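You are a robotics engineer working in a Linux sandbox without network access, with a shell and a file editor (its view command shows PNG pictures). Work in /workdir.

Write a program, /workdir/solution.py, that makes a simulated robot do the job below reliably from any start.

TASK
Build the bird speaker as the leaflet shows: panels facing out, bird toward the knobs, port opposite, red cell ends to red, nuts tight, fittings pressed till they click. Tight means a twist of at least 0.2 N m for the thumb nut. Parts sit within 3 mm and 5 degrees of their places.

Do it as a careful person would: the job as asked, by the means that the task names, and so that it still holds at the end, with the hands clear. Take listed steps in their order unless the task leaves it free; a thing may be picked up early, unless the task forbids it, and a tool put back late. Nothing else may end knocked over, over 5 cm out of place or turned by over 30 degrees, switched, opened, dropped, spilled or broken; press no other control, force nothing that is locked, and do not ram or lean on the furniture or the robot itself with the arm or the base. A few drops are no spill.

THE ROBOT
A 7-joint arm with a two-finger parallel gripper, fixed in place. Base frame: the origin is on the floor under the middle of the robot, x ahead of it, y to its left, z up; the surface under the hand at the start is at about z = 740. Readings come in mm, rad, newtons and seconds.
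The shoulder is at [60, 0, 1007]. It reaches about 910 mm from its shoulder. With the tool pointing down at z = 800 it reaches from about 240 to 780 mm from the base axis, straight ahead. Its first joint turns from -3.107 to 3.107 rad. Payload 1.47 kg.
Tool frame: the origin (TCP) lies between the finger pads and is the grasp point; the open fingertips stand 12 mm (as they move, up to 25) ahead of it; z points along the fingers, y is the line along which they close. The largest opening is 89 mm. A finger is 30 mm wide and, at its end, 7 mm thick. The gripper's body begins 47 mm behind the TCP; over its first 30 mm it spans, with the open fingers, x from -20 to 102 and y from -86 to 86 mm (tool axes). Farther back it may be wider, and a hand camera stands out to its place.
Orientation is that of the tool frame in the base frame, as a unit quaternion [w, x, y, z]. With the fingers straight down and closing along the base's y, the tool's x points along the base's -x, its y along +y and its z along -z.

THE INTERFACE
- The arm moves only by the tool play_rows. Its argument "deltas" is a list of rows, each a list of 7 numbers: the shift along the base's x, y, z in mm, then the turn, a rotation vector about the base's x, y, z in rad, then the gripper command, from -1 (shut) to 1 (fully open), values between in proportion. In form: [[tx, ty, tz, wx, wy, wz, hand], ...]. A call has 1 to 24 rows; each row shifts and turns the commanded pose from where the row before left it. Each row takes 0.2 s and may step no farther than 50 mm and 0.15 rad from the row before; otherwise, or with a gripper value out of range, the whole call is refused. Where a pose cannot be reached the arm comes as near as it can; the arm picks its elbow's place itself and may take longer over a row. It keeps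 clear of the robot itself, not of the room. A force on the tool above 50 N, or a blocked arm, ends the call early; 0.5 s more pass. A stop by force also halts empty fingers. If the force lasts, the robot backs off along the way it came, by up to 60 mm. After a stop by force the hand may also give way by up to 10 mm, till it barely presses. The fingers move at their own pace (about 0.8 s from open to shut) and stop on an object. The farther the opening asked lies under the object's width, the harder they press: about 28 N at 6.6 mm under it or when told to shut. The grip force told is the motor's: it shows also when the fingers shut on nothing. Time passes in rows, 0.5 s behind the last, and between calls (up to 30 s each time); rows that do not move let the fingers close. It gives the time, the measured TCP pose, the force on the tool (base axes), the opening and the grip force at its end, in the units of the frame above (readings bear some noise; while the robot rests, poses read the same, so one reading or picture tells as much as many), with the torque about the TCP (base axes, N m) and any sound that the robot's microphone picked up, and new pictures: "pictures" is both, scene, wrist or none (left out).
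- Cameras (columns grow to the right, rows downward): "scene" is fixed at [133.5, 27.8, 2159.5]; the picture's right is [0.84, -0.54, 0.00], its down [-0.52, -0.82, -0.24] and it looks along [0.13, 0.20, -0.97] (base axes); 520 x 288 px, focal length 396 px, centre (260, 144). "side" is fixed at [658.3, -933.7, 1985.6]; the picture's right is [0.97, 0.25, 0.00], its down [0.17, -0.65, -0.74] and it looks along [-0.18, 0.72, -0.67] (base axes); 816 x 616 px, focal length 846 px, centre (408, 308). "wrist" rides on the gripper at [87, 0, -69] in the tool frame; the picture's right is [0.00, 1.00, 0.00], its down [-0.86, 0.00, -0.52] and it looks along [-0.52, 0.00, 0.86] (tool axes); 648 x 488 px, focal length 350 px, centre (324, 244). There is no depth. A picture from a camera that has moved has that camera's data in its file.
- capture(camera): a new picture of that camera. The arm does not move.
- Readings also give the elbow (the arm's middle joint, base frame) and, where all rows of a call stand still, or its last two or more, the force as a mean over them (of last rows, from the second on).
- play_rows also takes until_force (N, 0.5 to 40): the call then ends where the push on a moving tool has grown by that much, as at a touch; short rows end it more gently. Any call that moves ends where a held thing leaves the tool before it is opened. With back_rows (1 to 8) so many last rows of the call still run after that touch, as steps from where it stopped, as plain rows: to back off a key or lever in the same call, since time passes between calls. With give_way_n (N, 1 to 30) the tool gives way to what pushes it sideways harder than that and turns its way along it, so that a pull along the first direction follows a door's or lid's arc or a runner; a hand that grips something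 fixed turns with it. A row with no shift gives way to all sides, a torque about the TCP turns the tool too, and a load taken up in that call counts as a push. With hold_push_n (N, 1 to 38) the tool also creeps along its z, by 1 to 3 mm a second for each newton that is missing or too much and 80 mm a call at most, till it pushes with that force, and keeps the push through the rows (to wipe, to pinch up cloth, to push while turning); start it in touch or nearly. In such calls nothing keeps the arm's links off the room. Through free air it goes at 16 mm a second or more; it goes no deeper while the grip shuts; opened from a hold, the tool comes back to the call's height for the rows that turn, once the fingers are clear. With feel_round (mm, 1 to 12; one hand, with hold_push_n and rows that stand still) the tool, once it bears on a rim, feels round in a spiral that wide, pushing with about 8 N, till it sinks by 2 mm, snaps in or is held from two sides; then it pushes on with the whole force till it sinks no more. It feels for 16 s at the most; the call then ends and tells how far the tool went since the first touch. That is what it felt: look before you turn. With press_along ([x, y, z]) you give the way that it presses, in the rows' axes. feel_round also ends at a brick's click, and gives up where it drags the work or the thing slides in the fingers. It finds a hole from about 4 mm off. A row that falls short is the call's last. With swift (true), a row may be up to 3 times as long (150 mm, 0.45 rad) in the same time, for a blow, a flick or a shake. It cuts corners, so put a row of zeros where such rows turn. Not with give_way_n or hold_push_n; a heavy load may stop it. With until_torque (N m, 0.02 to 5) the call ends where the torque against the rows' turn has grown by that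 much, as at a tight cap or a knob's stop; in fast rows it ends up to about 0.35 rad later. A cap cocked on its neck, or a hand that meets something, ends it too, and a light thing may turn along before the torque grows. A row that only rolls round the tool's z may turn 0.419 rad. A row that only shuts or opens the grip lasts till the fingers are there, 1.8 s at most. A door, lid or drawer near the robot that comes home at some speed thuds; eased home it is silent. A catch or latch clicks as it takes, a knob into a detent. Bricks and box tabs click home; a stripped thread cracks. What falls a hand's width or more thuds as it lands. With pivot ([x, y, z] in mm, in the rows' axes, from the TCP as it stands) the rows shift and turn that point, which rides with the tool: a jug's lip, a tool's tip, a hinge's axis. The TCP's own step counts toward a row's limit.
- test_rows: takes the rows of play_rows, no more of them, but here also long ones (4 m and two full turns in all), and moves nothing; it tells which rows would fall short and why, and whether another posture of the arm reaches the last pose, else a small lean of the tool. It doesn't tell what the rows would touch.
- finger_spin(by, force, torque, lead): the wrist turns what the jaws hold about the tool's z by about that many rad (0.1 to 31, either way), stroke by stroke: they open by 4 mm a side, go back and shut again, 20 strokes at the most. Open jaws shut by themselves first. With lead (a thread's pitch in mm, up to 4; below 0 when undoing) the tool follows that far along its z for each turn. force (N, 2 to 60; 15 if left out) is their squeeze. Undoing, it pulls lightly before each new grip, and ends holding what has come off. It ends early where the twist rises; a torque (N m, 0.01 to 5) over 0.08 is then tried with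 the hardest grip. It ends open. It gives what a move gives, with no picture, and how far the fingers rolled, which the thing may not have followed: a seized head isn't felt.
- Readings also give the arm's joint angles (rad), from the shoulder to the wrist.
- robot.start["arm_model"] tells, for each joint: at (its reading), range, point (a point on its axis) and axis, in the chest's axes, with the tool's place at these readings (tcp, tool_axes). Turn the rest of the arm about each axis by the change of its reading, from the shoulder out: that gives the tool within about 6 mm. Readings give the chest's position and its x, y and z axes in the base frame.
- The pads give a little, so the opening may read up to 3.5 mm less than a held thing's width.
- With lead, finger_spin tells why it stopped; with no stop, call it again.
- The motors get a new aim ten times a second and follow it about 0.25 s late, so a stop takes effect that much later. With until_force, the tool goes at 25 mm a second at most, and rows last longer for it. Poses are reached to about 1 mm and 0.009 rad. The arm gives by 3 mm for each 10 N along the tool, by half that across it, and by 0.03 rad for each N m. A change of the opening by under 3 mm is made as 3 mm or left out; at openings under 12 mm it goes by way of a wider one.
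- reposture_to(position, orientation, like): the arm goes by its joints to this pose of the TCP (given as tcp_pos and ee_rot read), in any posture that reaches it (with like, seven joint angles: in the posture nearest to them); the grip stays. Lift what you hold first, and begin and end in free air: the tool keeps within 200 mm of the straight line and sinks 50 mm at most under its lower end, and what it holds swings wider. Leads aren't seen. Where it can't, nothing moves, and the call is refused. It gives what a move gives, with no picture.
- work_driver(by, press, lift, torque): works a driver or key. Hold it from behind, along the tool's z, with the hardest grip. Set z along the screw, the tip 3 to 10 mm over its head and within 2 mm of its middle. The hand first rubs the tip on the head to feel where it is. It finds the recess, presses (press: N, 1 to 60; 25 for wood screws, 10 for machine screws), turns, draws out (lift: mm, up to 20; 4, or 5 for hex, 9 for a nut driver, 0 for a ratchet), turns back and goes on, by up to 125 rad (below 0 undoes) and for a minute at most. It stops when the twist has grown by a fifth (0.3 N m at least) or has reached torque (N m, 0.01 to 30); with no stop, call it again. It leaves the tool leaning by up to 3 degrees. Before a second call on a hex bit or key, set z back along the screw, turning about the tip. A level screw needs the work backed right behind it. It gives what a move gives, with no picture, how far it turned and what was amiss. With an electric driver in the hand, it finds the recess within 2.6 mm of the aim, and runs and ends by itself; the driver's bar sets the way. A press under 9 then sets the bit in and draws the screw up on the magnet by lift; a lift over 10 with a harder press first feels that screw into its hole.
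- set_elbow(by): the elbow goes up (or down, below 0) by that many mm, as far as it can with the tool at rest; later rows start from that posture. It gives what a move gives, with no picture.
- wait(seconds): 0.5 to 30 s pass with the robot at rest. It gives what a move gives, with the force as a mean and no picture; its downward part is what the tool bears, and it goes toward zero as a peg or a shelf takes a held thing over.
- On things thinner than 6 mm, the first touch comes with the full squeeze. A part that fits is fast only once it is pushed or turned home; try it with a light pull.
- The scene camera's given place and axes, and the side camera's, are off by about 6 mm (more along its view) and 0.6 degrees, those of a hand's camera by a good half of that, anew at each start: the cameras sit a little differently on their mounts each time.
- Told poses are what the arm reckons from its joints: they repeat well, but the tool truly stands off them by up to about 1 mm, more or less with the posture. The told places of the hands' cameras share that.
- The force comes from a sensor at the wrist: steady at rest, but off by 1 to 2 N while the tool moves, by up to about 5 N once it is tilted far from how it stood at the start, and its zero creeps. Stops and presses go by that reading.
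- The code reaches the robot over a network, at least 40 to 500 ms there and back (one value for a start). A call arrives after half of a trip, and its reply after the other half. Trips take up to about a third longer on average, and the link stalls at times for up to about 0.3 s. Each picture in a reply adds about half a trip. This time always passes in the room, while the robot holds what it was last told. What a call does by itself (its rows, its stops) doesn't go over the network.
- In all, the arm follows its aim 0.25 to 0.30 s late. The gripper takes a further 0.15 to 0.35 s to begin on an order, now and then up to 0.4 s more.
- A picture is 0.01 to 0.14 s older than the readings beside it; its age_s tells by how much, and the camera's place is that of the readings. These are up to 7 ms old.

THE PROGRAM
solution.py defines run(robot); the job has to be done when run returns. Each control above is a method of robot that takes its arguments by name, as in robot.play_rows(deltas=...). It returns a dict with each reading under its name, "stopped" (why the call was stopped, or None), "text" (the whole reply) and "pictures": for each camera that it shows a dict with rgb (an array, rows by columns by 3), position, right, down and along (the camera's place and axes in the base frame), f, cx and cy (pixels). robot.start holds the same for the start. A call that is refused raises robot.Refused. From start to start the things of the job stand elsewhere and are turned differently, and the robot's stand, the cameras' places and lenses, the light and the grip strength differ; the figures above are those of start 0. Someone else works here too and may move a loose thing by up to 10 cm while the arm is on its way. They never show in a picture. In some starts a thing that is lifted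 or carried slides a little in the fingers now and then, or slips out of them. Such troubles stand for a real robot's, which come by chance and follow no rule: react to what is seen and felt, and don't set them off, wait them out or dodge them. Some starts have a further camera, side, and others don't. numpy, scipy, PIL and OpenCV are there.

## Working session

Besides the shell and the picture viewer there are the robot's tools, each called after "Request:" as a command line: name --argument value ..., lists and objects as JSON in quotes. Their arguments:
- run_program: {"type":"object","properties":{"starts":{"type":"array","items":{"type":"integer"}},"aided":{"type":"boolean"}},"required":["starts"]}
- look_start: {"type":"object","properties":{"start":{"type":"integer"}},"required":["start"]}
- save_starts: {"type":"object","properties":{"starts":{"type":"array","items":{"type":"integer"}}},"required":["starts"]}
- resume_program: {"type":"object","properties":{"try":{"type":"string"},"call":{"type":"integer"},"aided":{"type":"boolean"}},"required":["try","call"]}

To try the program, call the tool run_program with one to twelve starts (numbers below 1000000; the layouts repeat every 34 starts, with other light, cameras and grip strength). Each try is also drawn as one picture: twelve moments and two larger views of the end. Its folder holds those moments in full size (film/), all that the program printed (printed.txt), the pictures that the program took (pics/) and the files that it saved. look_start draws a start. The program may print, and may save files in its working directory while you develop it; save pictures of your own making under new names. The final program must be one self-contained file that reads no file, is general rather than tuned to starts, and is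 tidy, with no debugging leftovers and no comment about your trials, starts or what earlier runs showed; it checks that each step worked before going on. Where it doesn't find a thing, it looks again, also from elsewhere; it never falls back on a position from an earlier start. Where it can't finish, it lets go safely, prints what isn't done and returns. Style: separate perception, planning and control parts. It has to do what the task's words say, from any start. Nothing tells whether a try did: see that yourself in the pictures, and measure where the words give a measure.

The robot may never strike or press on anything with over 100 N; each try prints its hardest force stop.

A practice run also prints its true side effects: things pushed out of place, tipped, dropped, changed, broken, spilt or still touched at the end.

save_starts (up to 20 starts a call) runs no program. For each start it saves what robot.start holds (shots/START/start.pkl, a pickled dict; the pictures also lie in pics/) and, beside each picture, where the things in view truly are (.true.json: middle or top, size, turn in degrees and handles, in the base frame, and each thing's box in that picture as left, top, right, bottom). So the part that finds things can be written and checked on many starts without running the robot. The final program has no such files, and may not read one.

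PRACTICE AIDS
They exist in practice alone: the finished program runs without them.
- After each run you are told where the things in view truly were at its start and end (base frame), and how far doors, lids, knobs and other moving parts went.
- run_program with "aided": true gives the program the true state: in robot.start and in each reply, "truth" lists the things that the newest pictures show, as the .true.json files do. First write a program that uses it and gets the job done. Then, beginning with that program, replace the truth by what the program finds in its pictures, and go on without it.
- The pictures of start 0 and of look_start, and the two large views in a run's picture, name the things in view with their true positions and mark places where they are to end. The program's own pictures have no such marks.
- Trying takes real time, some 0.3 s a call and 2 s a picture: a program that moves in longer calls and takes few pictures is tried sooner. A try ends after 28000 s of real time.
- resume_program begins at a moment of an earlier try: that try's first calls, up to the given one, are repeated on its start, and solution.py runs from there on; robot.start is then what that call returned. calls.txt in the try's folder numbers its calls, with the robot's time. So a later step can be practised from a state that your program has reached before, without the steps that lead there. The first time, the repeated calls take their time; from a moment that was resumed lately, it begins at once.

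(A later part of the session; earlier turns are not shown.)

Request:
run_program --starts '[68,77,79,80,81,82,69,71,72,74,75,76]' --aided true

```text
start 68: the program ran to its end; ended at 2547 s after 631 calls; force stops 0; side effects: none; picture: runs/049_start68/film.png
truly, at the start (base frame, mm): speaker plinth middle [351.0, 387.0, 809.0], turned 163.0 degrees; corner post middle [12.0, 581.0, 796.0], turned -45.0 degrees; corner post middle [91.0, 584.0, 796.0], turned -154.0 degrees; corner post middle [152.0, 522.0, 796.0], turned 104.0 degrees; corner post middle [140.0, 454.0, 796.0], turned -45.0 degrees; bird panel middle [104.0, 631.0, 793.0], turned -45.0 degrees; port panel middle [193.0, 550.0, 793.0], turned -45.0 degrees; rosette panel middle [167.0, 695.0, 793.0], turned -45.0 degrees; rosette panel middle [252.0, 610.0, 793.0], turned -45.0 degrees; top board middle [599.0, 236.0, 761.0], turned -52.0 degrees; small loudspeaker middle [700.0, 169.0, 764.0], turned -52.0 degrees; brass grille middle [643.0, 122.0, 752.0], turned -52.0 degrees; amplifier card middle [484.0, 200.0, 771.0], turned -52.0 degrees; battery cell middle [548.0, 144.0, 755.0], turned -52.0 degrees; wooden knob middle [594.0, 75.0, 754.0], turned -52.0 degrees; battery cell middle [521.0, 123.0, 755.0], turned -52.0 degrees
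truly, at the end (base frame, mm): speaker plinth middle [350.0, 386.0, 809.0], turned 163.0 degrees; corner post middle [306.0, 434.0, 809.0], turned -105.0 degrees; corner post middle [381.0, 294.0, 809.0], turned 73.0 degrees; corner post middle [413.0, 401.0, 809.0], turned 163.0 degrees; corner post middle [274.0, 326.0, 809.0], turned -17.0 degrees; bird panel middle [360.0, 421.0, 811.0], turned 163.0 degrees; port panel middle [327.0, 308.0, 811.0], turned -17.0 degrees; rosette panel middle [399.0, 346.0, 811.0], turned 74.0 degrees; rosette panel middle [287.0, 380.0, 811.0], turned -107.0 degrees; top board middle [343.0, 363.0, 864.0], turned 73.0 degrees; small loudspeaker middle [98.0, 556.0, 764.0], turned 176.0 degrees; brass grille middle [643.0, 122.0, 752.0], turned -52.0 degrees; amplifier card middle [354.0, 399.0, 790.0], turned 163.0 degrees; battery cell middle [335.0, 335.0, 776.0], turned 163.0 degrees; wooden knob middle [593.0, 75.0, 754.0], turned -52.0 degrees; battery cell middle [344.0, 365.0, 776.0], turned 163.0 degrees
Setback: the arm was stopped: stopped in row 6: the held thing left the tool; the commanded pose is now the measured one.
Setback: the arm was stopped: stopped in row 6: the held thing left the tool; the commanded pose is now the measured one.
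Setback: the arm was stopped: stopped in row 9: the held thing left the tool; the commanded pose is now the measured one.
Setback: the fallen loudspeaker cannot be taken up.
Setback: the fallen loudspeaker cannot be taken up.
Setback: the fallen loudspeaker cannot be taken up.
Setback: the fallen loudspeaker cannot be taken up.
Setback: the fallen loudspeaker cannot be taken up.
Setback: the fallen loudspeaker cannot be taken up.
Setback: the fallen loudspeaker cannot be taken up.
Setback: the fallen loudspeaker cannot be taken up.
Setback: the fallen loudspeaker cannot be taken up.
Setback: something is in the way of the loudspeaker.
Setback: something is in the way of the loudspeaker.
Not done: loudspeaker, grille, knob, knob.
built 16

start 77: the program ran to its end; ended at 1834 s after 578 calls; force stops 0; side effects: none; picture: runs/049_start77/film.png
truly, at the start (base frame, mm): speaker plinth middle [294.0, 437.0, 809.0], turned -144.0 degrees; corner post middle [-76.0, 624.0, 796.0], turned -45.0 degrees; corner post middle [-33.0, 582.0, 796.0], turned 45.0 degrees; corner post middle [1.0, 631.0, 796.0], turned 38.0 degrees; corner post middle [52.0, 497.0, 796.0], turned -45.0 degrees; bird panel middle [16.0, 674.0, 793.0], turned -45.0 degrees; port panel middle [105.0, 593.0, 793.0], turned -45.0 degrees; rosette panel middle [80.0, 737.0, 793.0], turned -45.0 degrees; rosette panel middle [164.0, 652.0, 793.0], turned -45.0 degrees; top board middle [475.0, 257.0, 761.0], turned -42.0 degrees; small loudspeaker middle [585.0, 208.0, 764.0], turned -42.0 degrees; brass grille middle [538.0, 152.0, 752.0], turned -42.0 degrees; amplifier card middle [368.0, 202.0, 771.0], turned -42.0 degrees; battery cell middle [440.0, 158.0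, 755.0], turned -42.0 degrees; wooden knob middle [497.0, 97.0, 754.0], turned -42.0 degrees; battery cell middle [417.0, 132.0, 755.0], turned -42.0 degrees
truly, at the end (base frame, mm): speaker plinth middle [294.0, 437.0, 809.0], turned -144.0 degrees; corner post middle [319.0, 496.0, 809.0], turned -144.0 degrees; corner post middle [296.0, 339.0, 809.0], turned 36.0 degrees; corner post middle [386.0, 406.0, 809.0], turned 127.0 degrees; corner post middle [229.0, 430.0, 809.0], turned -54.0 degrees; bird panel middle [273.0, 465.0, 811.0], turned -144.0 degrees; port panel middle [342.0, 371.0, 811.0], turned 37.0 degrees; rosette panel middle [354.0, 453.0, 811.0], turned 126.0 degrees; rosette panel middle [260.0, 383.0, 811.0], turned -54.0 degrees; top board middle [308.0, 417.0, 864.0], turned 36.0 degrees; small loudspeaker middle [308.0, 418.0, 859.0], turned 10.0 degrees; brass grille middle [308.0, 417.0, 876.0], turned 55.0 degrees; amplifier card middle [286.0, 448.0, 790.0], turned -144.0 degrees; battery cell middle [326.0, 394.0, 776.0], turned -144.0 degrees; wooden knob middle [281.0, 522.0, 775.0], turned 145.0 degrees; battery cell middle [307.0, 419.0, 776.0], turned -144.0 degrees
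The bird speaker is built.
built 20

start 79: the program ran to its end; ended at 1981 s after 597 calls; force stops 0; side effects: none; picture: runs/049_start79/film.png
truly, at the start (base frame, mm): speaker plinth middle [338.0, 467.0, 809.0], turned -37.0 degrees; corner post middle [-13.0, 627.0, 796.0], turned -43.0 degrees; corner post middle [106.0, 591.0, 796.0], turned -107.0 degrees; corner post middle [75.0, 545.0, 796.0], turned 47.0 degrees; corner post middle [118.0, 504.0, 796.0], turned -43.0 degrees; bird panel middle [78.0, 679.0, 793.0], turned -43.0 degrees; port panel middle [169.0, 600.0, 793.0], turned -43.0 degrees; rosette panel middle [139.0, 744.0, 793.0], turned -43.0 degrees; rosette panel middle [227.0, 662.0, 793.0], turned -43.0 degrees; top board middle [528.0, 296.0, 761.0], turned -36.0 degrees; small loudspeaker middle [642.0, 258.0, 764.0], turned -36.0 degrees; brass grille middle [601.0, 197.0, 752.0], turned -36.0 degrees; amplifier card middle [427.0, 229.0, 771.0], turned -36.0 degrees; battery cell middle [503.0, 193.0, 755.0], turned -36.0 degrees; wooden knob middle [566.0, 138.0, 754.0], turned -36.0 degrees; battery cell middle [483.0, 166.0, 755.0], turned -36.0 degrees
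truly, at the end (base frame, mm): speaker plinth middle [339.0, 467.0, 809.0], turned -37.0 degrees; corner post middle [274.0, 475.0, 809.0], turned -37.0 degrees; corner post middle [431.0, 497.0, 809.0], turned 143.0 degrees; corner post middle [342.0, 565.0, 809.0], turned -127.0 degrees; corner post middle [364.0, 408.0, 809.0], turned 53.0 degrees; bird panel middle [318.0, 439.0, 811.0], turned -37.0 degrees; port panel middle [388.0, 533.0, 811.0], turned 143.0 degrees; rosette panel middle [306.0, 521.0, 811.0], turned -127.0 degrees; rosette panel middle [400.0, 451.0, 811.0], turned 53.0 degrees; top board middle [353.0, 486.0, 864.0], turned 52.0 degrees; small loudspeaker middle [353.0, 487.0, 859.0], turned -13.0 degrees; brass grille middle [353.0, 486.0, 876.0], turned 48.0 degrees; amplifier card middle [330.0, 456.0, 790.0], turned -38.0 degrees; battery cell middle [371.0, 510.0, 776.0], turned -37.0 degrees; wooden knob middle [260.0, 430.0, 775.0], turned -158.0 degrees; battery cell middle [352.0, 485.0, 776.0], turned -37.0 degrees
The bird speaker is built.
built 20

start 80: the program ran to its end; ended at 1886 s after 585 calls; force stops 0; side effects: none; picture: runs/049_start80/film.png
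truly, at the start (base frame, mm): speaker plinth middle [325.0, 337.0, 809.0], turned 134.0 degrees; corner post middle [7.0, 565.0, 796.0], turned -43.0 degrees; corner post middle [51.0, 524.0, 796.0], turned 47.0 degrees; corner post middle [146.0, 519.0, 796.0], turned 144.0 degrees; corner post middle [139.0, 443.0, 796.0], turned -43.0 degrees; bird panel middle [97.0, 618.0, 793.0], turned -43.0 degrees; port panel middle [189.0, 540.0, 793.0], turned -43.0 degrees; rosette panel middle [158.0, 684.0, 793.0], turned -43.0 degrees; rosette panel middle [246.0, 602.0, 793.0], turned -43.0 degrees; top board middle [572.0, 191.0, 761.0], turned -52.0 degrees; small loudspeaker middle [671.0, 122.0, 764.0], turned -52.0 degrees; brass grille middle [614.0, 75.0, 752.0], turned -52.0 degrees; amplifier card middle [456.0, 156.0, 771.0], turned -52.0 degrees; battery cell middle [519.0, 100.0, 755.0], turned -53.0 degrees; wooden knob middle [563.0, 29.0, 754.0], turned -52.0 degrees; battery cell middle [492.0, 79.0, 755.0], turned -53.0 degrees
truly, at the end (base frame, mm): speaker plinth middle [324.0, 337.0, 809.0], turned 134.0 degrees; corner post middle [309.0, 400.0, 809.0], turned -136.0 degrees; corner post middle [306.0, 241.0, 809.0], turned 43.0 degrees; corner post middle [387.0, 319.0, 809.0], turned 134.0 degrees; corner post middle [228.0, 322.0, 809.0], turned -47.0 degrees; bird panel middle [350.0, 361.0, 811.0], turned 134.0 degrees; port panel middle [265.0, 280.0, 811.0], turned -46.0 degrees; rosette panel middle [348.0, 278.0, 811.0], turned 44.0 degrees; rosette panel middle [267.0, 363.0, 811.0], turned -137.0 degrees; top board middle [307.0, 321.0, 864.0], turned 43.0 degrees; small loudspeaker middle [307.0, 321.0, 859.0], turned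 -8.0 degrees; brass grille middle [307.0, 321.0, 876.0], turned 52.0 degrees; amplifier card middle [334.0, 346.0, 790.0], turned 134.0 degrees; battery cell middle [286.0, 300.0, 776.0], turned 134.0 degrees; wooden knob middle [352.0, 419.0, 775.0], turned 18.0 degrees; battery cell middle [308.0, 321.0, 776.0], turned 134.0 degrees
The bird speaker is built.
built 20

start 81: the program ran to its end; ended at 2163 s after 661 calls; force stops 0; side effects: none; picture: runs/049_start81/film.png
truly, at the start (base frame, mm): speaker plinth middle [336.0, 463.0, 809.0], turned 132.0 degrees; corner post middle [-21.0, 643.0, 796.0], turned -48.0 degrees; corner post middle [19.0, 599.0, 796.0], turned 42.0 degrees; corner post middle [64.0, 622.0, 796.0], turned -44.0 degrees; corner post middle [99.0, 509.0, 796.0], turned -48.0 degrees; bird panel middle [74.0, 687.0, 793.0], turned -48.0 degrees; port panel middle [157.0, 601.0, 793.0], turned -48.0 degrees; rosette panel middle [141.0, 747.0, 793.0], turned -48.0 degrees; rosette panel middle [220.0, 657.0, 793.0], turned -48.0 degrees; top board middle [535.0, 302.0, 761.0], turned -46.0 degrees; small loudspeaker middle [641.0, 244.0, 764.0], turned -46.0 degrees; brass grille middle [588.0, 192.0, 752.0], turned -46.0 degrees; amplifier card middle [423.0, 255.0, 771.0], turned -46.0 degrees; battery cell middle [492.0, 206.0, 755.0], turned -47.0 degrees; wooden knob middle [543.0, 140.0, 754.0], turned -46.0 degrees; battery cell middle [467.0, 182.0, 755.0], turned -47.0 degrees
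truly, at the end (base frame, mm): speaker plinth middle [336.0, 462.0, 809.0], turned 132.0 degrees; corner post middle [398.0, 442.0, 809.0], turned 132.0 degrees; corner post middle [314.0, 367.0, 809.0], turned 42.0 degrees; corner post middle [240.0, 451.0, 809.0], turned -48.0 degrees; corner post middle [322.0, 526.0, 809.0], turned -137.0 degrees; bird panel middle [363.0, 486.0, 811.0], turned 132.0 degrees; port panel middle [276.0, 407.0, 811.0], turned -48.0 degrees; rosette panel middle [358.0, 403.0, 811.0], turned 42.0 degrees; rosette panel middle [279.0, 490.0, 811.0], turned -138.0 degrees; top board middle [319.0, 447.0, 864.0], turned 42.0 degrees; small loudspeaker middle [319.0, 447.0, 859.0], turned -19.0 degrees; brass grille middle [319.0, 447.0, 876.0], turned 56.0 degrees; amplifier card middle [346.0, 471.0, 790.0], turned 132.0 degrees; battery cell middle [296.0, 426.0, 776.0], turned 132.0 degrees; wooden knob middle [366.0, 543.0, 775.0], turned 10.0 degrees; battery cell middle [319.0, 447.0, 776.0], turned 132.0 degrees
The bird speaker is built.
built 20

start 82: the program ran to its end; ended at 2005 s after 623 calls; force stops 0; side effects: none; picture: runs/049_start82/film.png
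truly, at the start (base frame, mm): speaker plinth middle [301.0, 482.0, 809.0], turned 116.0 degrees; corner post middle [-27.0, 681.0, 796.0], turned -44.0 degrees; corner post middle [16.0, 639.0, 796.0], turned 46.0 degrees; corner post middle [60.0, 672.0, 796.0], turned -88.0 degrees; corner post middle [103.0, 556.0, 796.0], turned -44.0 degrees; bird panel middle [64.0, 732.0, 793.0], turned -44.0 degrees; port panel middle [154.0, 653.0, 793.0], turned -44.0 degrees; rosette panel middle [126.0, 797.0, 793.0], turned -44.0 degrees; rosette panel middle [213.0, 714.0, 793.0], turned -44.0 degrees; top board middle [503.0, 362.0, 761.0], turned -41.0 degrees; small loudspeaker middle [614.0, 314.0, 764.0], turned -41.0 degrees; brass grille middle [566.0, 257.0, 752.0], turned -41.0 degrees; amplifier card middle [396.0, 306.0, 771.0], turned -41.0 degrees; battery cell middle [469.0, 263.0, 755.0], turned -41.0 degrees; wooden knob middle [526.0, 202.0, 754.0], turned -41.0 degrees; battery cell middle [446.0, 237.0, 755.0], turned -41.0 degrees
truly, at the end (base frame, mm): speaker plinth middle [301.0, 481.0, 809.0], turned 116.0 degrees; corner post middle [205.0, 497.0, 809.0], turned -64.0 degrees; corner post middle [306.0, 546.0, 809.0], turned -154.0 degrees; corner post middle [253.0, 396.0, 809.0], turned 26.0 degrees; corner post middle [354.0, 445.0, 809.0], turned 115.0 degrees; bird panel middle [333.0, 497.0, 811.0], turned 116.0 degrees; port panel middle [228.0, 446.0, 811.0], turned -64.0 degrees; rosette panel middle [305.0, 418.0, 811.0], turned 26.0 degrees; rosette panel middle [254.0, 524.0, 811.0], turned -155.0 degrees; top board middle [279.0, 472.0, 864.0], turned 26.0 degrees; small loudspeaker middle [279.0, 471.0, 859.0], turned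 -1.0 degrees; brass grille middle [279.0, 472.0, 876.0], turned 60.0 degrees; amplifier card middle [313.0, 487.0, 790.0], turned 115.0 degrees; battery cell middle [252.0, 458.0, 776.0], turned 116.0 degrees; wooden knob middle [352.0, 550.0, 775.0], turned -1.0 degrees; battery cell middle [280.0, 471.0, 776.0], turned 116.0 degrees
The bird speaker is built.
built 20

start 69: the program ran to its end; ended at 2017 s after 628 calls; force stops 0; side effects: none; picture: runs/049_start69/film.png
truly, at the start (base frame, mm): speaker plinth middle [237.0, 409.0, 809.0], turned -53.0 degrees; corner post middle [-97.0, 618.0, 796.0], turned -43.0 degrees; corner post middle [-54.0, 576.0, 796.0], turned 47.0 degrees; corner post middle [2.0, 589.0, 796.0], turned -45.0 degrees; corner post middle [34.0, 494.0, 796.0], turned -43.0 degrees; bird panel middle [-7.0, 670.0, 793.0], turned -43.0 degrees; port panel middle [84.0, 591.0, 793.0], turned -43.0 degrees; rosette panel middle [55.0, 735.0, 793.0], turned -43.0 degrees; rosette panel middle [142.0, 652.0, 793.0], turned -43.0 degrees; top board middle [474.0, 285.0, 761.0], turned -46.0 degrees; small loudspeaker middle [581.0, 228.0, 764.0], turned -46.0 degrees; brass grille middle [528.0, 175.0, 752.0], turned -46.0 degrees; amplifier card middle [363.0, 238.0, 771.0], turned -46.0 degrees; battery cell middle [432.0, 189.0, 755.0], turned -46.0 degrees; wooden knob middle [484.0, 124.0, 754.0], turned -46.0 degrees; battery cell middle [407.0, 165.0, 755.0], turned -46.0 degrees
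truly, at the end (base frame, mm): speaker plinth middle [237.0, 409.0, 809.0], turned -53.0 degrees; corner post middle [334.0, 413.0, 809.0], turned 126.0 degrees; corner post middle [266.0, 502.0, 809.0], turned -143.0 degrees; corner post middle [245.0, 345.0, 809.0], turned 37.0 degrees; corner post middle [177.0, 434.0, 809.0], turned -53.0 degrees; bird panel middle [209.0, 388.0, 811.0], turned -53.0 degrees; port panel middle [302.0, 459.0, 811.0], turned 127.0 degrees; rosette panel middle [220.0, 470.0, 811.0], turned -143.0 degrees; rosette panel middle [291.0, 377.0, 811.0], turned 37.0 degrees; top board middle [256.0, 423.0, 864.0], turned 37.0 degrees; small loudspeaker middle [256.0, 424.0, 859.0], turned -13.0 degrees; brass grille middle [256.0, 423.0, 876.0], turned 66.0 degrees; amplifier card middle [226.0, 401.0, 790.0], turned -53.0 degrees; battery cell middle [280.0, 442.0, 776.0], turned -52.0 degrees; wooden knob middle [201.0, 331.0, 775.0], turned -175.0 degrees; battery cell middle [255.0, 423.0, 776.0], turned -53.0 degrees
The bird speaker is built.
built 20

start 71: the program ran to its end; ended at 2325 s after 713 calls; force stops 0; side effects: none; picture: runs/049_start71/film.png
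truly, at the start (base frame, mm): speaker plinth middle [246.0, 407.0, 809.0], turned 95.0 degrees; corner post middle [-88.0, 616.0, 796.0], turned -42.0 degrees; corner post middle [-34.0, 650.0, 796.0], turned -17.0 degrees; corner post middle [16.0, 590.0, 796.0], turned 1.0 degrees; corner post middle [45.0, 495.0, 796.0], turned -42.0 degrees; bird panel middle [1.0, 670.0, 793.0], turned -42.0 degrees; port panel middle [93.0, 593.0, 793.0], turned -42.0 degrees; rosette panel middle [61.0, 736.0, 793.0], turned -42.0 degrees; rosette panel middle [150.0, 656.0, 793.0], turned -42.0 degrees; top board middle [493.0, 276.0, 761.0], turned -41.0 degrees; small loudspeaker middle [604.0, 228.0, 764.0], turned -41.0 degrees; brass grille middle [557.0, 171.0, 752.0], turned -41.0 degrees; amplifier card middle [387.0, 219.0, 771.0], turned -41.0 degrees; battery cell middle [459.0, 176.0, 755.0], turned -41.0 degrees; wooden knob middle [517.0, 116.0, 754.0], turned -41.0 degrees; battery cell middle [437.0, 150.0, 755.0], turned -41.0 degrees
truly, at the end (base frame, mm): speaker plinth middle [245.0, 406.0, 809.0], turned 95.0 degrees; corner post middle [161.0, 456.0, 809.0], turned -85.0 degrees; corner post middle [171.0, 344.0, 809.0], turned 4.0 degrees; corner post middle [282.0, 354.0, 809.0], turned 94.0 degrees; corner post middle [273.0, 465.0, 809.0], turned -175.0 degrees; bird panel middle [280.0, 409.0, 811.0], turned 95.0 degrees; port panel middle [164.0, 400.0, 811.0], turned -85.0 degrees; rosette panel middle [227.0, 346.0, 811.0], turned 5.0 degrees; rosette panel middle [217.0, 463.0, 811.0], turned -175.0 degrees; top board middle [221.0, 405.0, 864.0], turned 95.0 degrees; small loudspeaker middle [221.0, 405.0, 859.0], turned -6.0 degrees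; brass grille middle [221.0, 405.0, 876.0], turned 55.0 degrees; amplifier card middle [259.0, 408.0, 790.0], turned 95.0 degrees; battery cell middle [192.0, 402.0, 776.0], turned 95.0 degrees; wooden knob middle [325.0, 373.0, 775.0], turned 30.0 degrees; battery cell middle [223.0, 404.0, 776.0], turned 95.0 degrees
Setback: the panel has left the fingers.
Setback: the thumb nut is not where it was seen.
The bird speaker is built.
built 20

start 72: the program ran to its end; ended at 2049 s after 678 calls; force stops 0; side effects: none; picture: runs/049_start72/film.png
truly, at the start (base frame, mm): speaker plinth middle [252.0, 478.0, 809.0], turned -100.0 degrees; corner post middle [-76.0, 695.0, 796.0], turned -45.0 degrees; corner post middle [-26.0, 729.0, 796.0], turned 111.0 degrees; corner post middle [9.0, 610.0, 796.0], turned 45.0 degrees; corner post middle [52.0, 568.0, 796.0], turned -45.0 degrees; bird panel middle [16.0, 745.0, 793.0], turned -45.0 degrees; port panel middle [105.0, 663.0, 793.0], turned -45.0 degrees; rosette panel middle [80.0, 808.0, 793.0], turned -45.0 degrees; rosette panel middle [164.0, 723.0, 793.0], turned -45.0 degrees; top board middle [491.0, 342.0, 761.0], turned -50.0 degrees; small loudspeaker middle [594.0, 278.0, 764.0], turned -50.0 degrees; brass grille middle [538.0, 229.0, 752.0], turned -50.0 degrees; amplifier card middle [377.0, 302.0, 771.0], turned -50.0 degrees; battery cell middle [443.0, 249.0, 755.0], turned -50.0 degrees; wooden knob middle [490.0, 181.0, 754.0], turned -50.0 degrees; battery cell middle [417.0, 227.0, 755.0], turned -50.0 degrees
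truly, at the end (base frame, mm): speaker plinth middle [251.0, 477.0, 809.0], turned -100.0 degrees; corner post middle [320.0, 409.0, 809.0], turned 79.0 degrees; corner post middle [340.0, 519.0, 809.0], turned 170.0 degrees; corner post middle [210.0, 428.0, 809.0], turned -10.0 degrees; corner post middle [229.0, 538.0, 809.0], turned -100.0 degrees; bird panel middle [217.0, 483.0, 811.0], turned -100.0 degrees; port panel middle [332.0, 464.0, 811.0], turned 80.0 degrees; rosette panel middle [285.0, 532.0, 811.0], turned 170.0 degrees; rosette panel middle [265.0, 416.0, 811.0], turned -10.0 degrees; top board middle [275.0, 473.0, 864.0], turned 80.0 degrees; small loudspeaker middle [275.0, 473.0, 859.0], turned -15.0 degrees; brass grille middle [275.0, 473.0, 876.0], turned -89.0 degrees; amplifier card middle [238.0, 480.0, 790.0], turned -100.0 degrees; battery cell middle [304.0, 468.0, 776.0], turned -100.0 degrees; wooden knob middle [169.0, 451.0, 775.0], turned 150.0 degrees; battery cell middle [273.0, 474.0, 776.0], turned -100.0 degrees
The bird speaker is built.
built 20

start 74: the program ran to its end; ended at 2078 s after 664 calls; force stops 0; side effects: none; picture: runs/049_start74/film.png
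truly, at the start (base frame, mm): speaker plinth middle [454.0, 443.0, 809.0], turned 155.0 degrees; corner post middle [84.0, 666.0, 796.0], turned -49.0 degrees; corner post middle [268.0, 689.0, 796.0], turned -154.0 degrees; corner post middle [174.0, 635.0, 796.0], turned 112.0 degrees; corner post middle [201.0, 529.0, 796.0], turned -49.0 degrees; bird panel middle [179.0, 708.0, 793.0], turned -49.0 degrees; port panel middle [261.0, 620.0, 793.0], turned -49.0 degrees; rosette panel middle [247.0, 766.0, 793.0], turned -49.0 degrees; rosette panel middle [325.0, 675.0, 793.0], turned -49.0 degrees; top board middle [680.0, 309.0, 761.0], turned -52.0 degrees; small loudspeaker middle [780.0, 241.0, 764.0], turned -52.0 degrees; brass grille middle [722.0, 194.0, 752.0], turned -52.0 degrees; amplifier card middle [565.0, 274.0, 771.0], turned -52.0 degrees; battery cell middle [627.0, 218.0, 755.0], turned -52.0 degrees; wooden knob middle [672.0, 148.0, 754.0], turned -52.0 degrees; battery cell middle [600.0, 197.0, 755.0], turned -52.0 degrees
truly, at the end (base frame, mm): speaker plinth middle [454.0, 443.0, 809.0], turned 155.0 degrees; corner post middle [418.0, 497.0, 809.0], turned -115.0 degrees; corner post middle [472.0, 348.0, 809.0], turned 65.0 degrees; corner post middle [519.0, 449.0, 809.0], turned 155.0 degrees; corner post middle [370.0, 395.0, 809.0], turned -25.0 degrees; bird panel middle [470.0, 476.0, 811.0], turned 155.0 degrees; port panel middle [421.0, 370.0, 811.0], turned -25.0 degrees; rosette panel middle [498.0, 398.0, 811.0], turned 65.0 degrees; rosette panel middle [392.0, 447.0, 811.0], turned -115.0 degrees; top board middle [444.0, 422.0, 864.0], turned 65.0 degrees; small loudspeaker middle [445.0, 422.0, 859.0],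 turned -17.0 degrees; brass grille middle [444.0, 422.0, 876.0], turned 44.0 degrees; amplifier card middle [460.0, 456.0, 790.0], turned 155.0 degrees; battery cell middle [432.0, 395.0, 776.0], turned 155.0 degrees; wooden knob middle [450.0, 529.0, 775.0], turned 43.0 degrees; battery cell middle [445.0, 423.0, 776.0], turned 155.0 degrees
The bird speaker is built.
built 20

start 75: the program ran to its end; ended at 2052 s after 679 calls; force stops 0; side effects: none; picture: runs/049_start75/film.png
truly, at the start (base frame, mm): speaker plinth middle [457.0, 489.0, 809.0], turned 60.0 degrees; corner post middle [111.0, 696.0, 796.0], turned -46.0 degrees; corner post middle [225.0, 628.0, 796.0], turned -128.0 degrees; corner post middle [198.0, 671.0, 796.0], turned 172.0 degrees; corner post middle [237.0, 567.0, 796.0], turned -46.0 degrees; bird panel middle [204.0, 744.0, 793.0], turned -46.0 degrees; port panel middle [291.0, 662.0, 793.0], turned -46.0 degrees; rosette panel middle [268.0, 807.0, 793.0], turned -46.0 degrees; rosette panel middle [352.0, 721.0, 793.0], turned -46.0 degrees; top board middle [679.0, 330.0, 761.0], turned -38.0 degrees; small loudspeaker middle [792.0, 288.0, 764.0], turned -38.0 degrees; brass grille middle [748.0, 229.0, 752.0], turned -38.0 degrees; amplifier card middle [576.0, 268.0, 771.0], turned -38.0 degrees; battery cell middle [650.0, 229.0, 755.0], turned -38.0 degrees; wooden knob middle [711.0, 172.0, 754.0], turned -38.0 degrees; battery cell middle [629.0, 202.0, 755.0], turned -38.0 degrees
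truly, at the end (base frame, mm): speaker plinth middle [441.0, 469.0, 809.0], turned 60.0 degrees; corner post middle [401.0, 558.0, 809.0], turned -120.0 degrees; corner post middle [441.0, 405.0, 809.0], turned 60.0 degrees; corner post middle [344.0, 461.0, 809.0], turned -30.0 degrees; corner post middle [498.0, 501.0, 809.0], turned 150.0 degrees; bird panel middle [472.0, 451.0, 811.0], turned 60.0 degrees; port panel middle [371.0, 511.0, 811.0], turned -120.0 degrees; rosette panel middle [392.0, 431.0, 811.0], turned -30.0 degrees; rosette panel middle [451.0, 532.0, 811.0], turned 150.0 degrees; top board middle [421.0, 481.0, 864.0], turned 59.0 degrees; small loudspeaker middle [422.0, 481.0, 859.0], turned 6.0 degrees; brass grille middle [421.0, 481.0, 876.0], turned 51.0 degrees; amplifier card middle [453.0, 462.0, 790.0], turned 59.0 degrees; battery cell middle [395.0, 496.0, 776.0], turned 59.0 degrees; wooden knob middle [528.0, 465.0, 775.0], turned 147.0 degrees; battery cell middle [422.0, 480.0, 776.0], turned 60.0 degrees
Setback: the thumb nut is not where it was seen.
The bird speaker is built.
built 20

start 76: the program ran to its end; ended at 2790 s after 856 calls; force stops 0; side effects: none; picture: runs/049_start76/film.png
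truly, at the start (base frame, mm): speaker plinth middle [395.0, 421.0, 809.0], turned -158.0 degrees; corner post middle [63.0, 617.0, 796.0], turned -43.0 degrees; corner post middle [117.0, 651.0, 796.0], turned -32.0 degrees; corner post middle [165.0, 598.0, 796.0], turned 50.0 degrees; corner post middle [194.0, 494.0, 796.0], turned -43.0 degrees; bird panel middle [153.0, 669.0, 793.0], turned -43.0 degrees; port panel middle [244.0, 591.0, 793.0], turned -43.0 degrees; rosette panel middle [215.0, 734.0, 793.0], turned -43.0 degrees; rosette panel middle [302.0, 652.0, 793.0], turned -43.0 degrees; top board middle [628.0, 265.0, 761.0], turned -51.0 degrees; small loudspeaker middle [730.0, 200.0, 764.0], turned -51.0 degrees; brass grille middle [674.0, 152.0, 752.0], turned -51.0 degrees; amplifier card middle [514.0, 227.0, 771.0], turned -51.0 degrees; battery cell middle [578.0, 173.0, 755.0], turned -51.0 degrees; wooden knob middle [625.0, 104.0, 754.0], turned -51.0 degrees; battery cell middle [552.0, 151.0, 755.0], turned -51.0 degrees
truly, at the end (base frame, mm): speaker plinth middle [395.0, 421.0, 809.0], turned -158.0 degrees; corner post middle [331.0, 431.0, 809.0], turned -68.0 degrees; corner post middle [476.0, 369.0, 809.0], turned 112.0 degrees; corner post middle [372.0, 327.0, 809.0], turned 21.0 degrees; corner post middle [435.0, 473.0, 809.0], turned -158.0 degrees; bird panel middle [382.0, 455.0, 811.0], turned -158.0 degrees; port panel middle [425.0, 346.0, 811.0], turned 22.0 degrees; rosette panel middle [458.0, 422.0, 811.0], turned 112.0 degrees; rosette panel middle [350.0, 378.0, 811.0], turned -68.0 degrees; top board middle [404.0, 399.0, 864.0], turned 22.0 degrees; small loudspeaker middle [404.0, 399.0, 859.0],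 turned -13.0 degrees; brass grille middle [404.0, 399.0, 876.0], turned 76.0 degrees; amplifier card middle [389.0, 434.0, 790.0], turned -159.0 degrees; battery cell middle [415.0, 372.0, 776.0], turned -159.0 degrees; wooden knob middle [556.0, 150.0, 754.0], turned 93.0 degrees; battery cell middle [403.0, 400.0, 776.0], turned -159.0 degrees
Setback: the knob is not where it was seen.
Setback: something is in the way of the knob.
Setback: something is in the way of the knob.
Setback: something is in the way of the knob.
Setback: something is in the way of the knob.
Setback: something is in the way of the knob.
Setback: something is in the way of the knob.
Setback: the arm does not get to its place.
Setback: something is in the way of the knob.
Setback: something is in the way of the knob.
Setback: something is in the way of the knob.
Setback: something is in the way of the knob.
Not done: knob.
built 19
```

```bash
cd /workdir; ls; ls dev src; wc -l src/*; cat dev/lg.sh
```

```text
dev
pics
runs
shots
solution.py
src
start0
v
dev:
build.py
core.py
e1.py
e2.py
e3.py
e4.py
e5.py
ed.py
final.py
head.txt
lg.sh
m_parts.py
m_plinth.py
m_plinth2.py
mk4.sh
mo.py
mont.py
mounts.pkl
mounts2.pkl
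mv.py
om.py
ov.py
pa.py
pf.py
plan_all.py
pv.py
rect.py
rp.sh
sl.py
src_v1
src_v2
src_v3
src_v4
src_v5
src_v6
src_v7
src_v8
t1.py
t10.py
t2.py
t3.py
t4.py
t5.py
t6.py
t7.py
t8.py
t9.py
top.py
tr.sh
tt.py
wrap.py
x1.py
x2.py
x3.py
x4.py
x5.py
x6.py
x7.py
x8.py
x9.py
xlib.py

src:
a_geometry.py
b_parts.py
c_fit.py
d_search.py
e_scene.py
f_plan.py
g_arm.py
h_look.py
i_job.py
   244 src/a_geometry.py
   496 src/b_parts.py
   200 src/c_fit.py
   230 src/d_search.py
   306 src/e_scene.py
   306 src/f_plan.py
   177 src/g_arm.py
   177 src/h_look.py
   543 src/i_job.py
  2679 total
#!/bin/bash
# lg.sh RUN FROM TO : compact log
awk -v a=${2:-0} -v b=${3:-99999} '$1>=a && $1<=b' /workdir/runs/$1*/log.txt | grep -v "^[0-9]* found" | sed -e "s/stopped in row [0-9]*: the force on the tool changed by as much as was asked.*/TOUCH/; s/ None \[\]//; s/'mean force: [^']*',* *//; s/  */ /g; s/clicks /c/; s/, / /g" | cut -c1-${W:-210}
```

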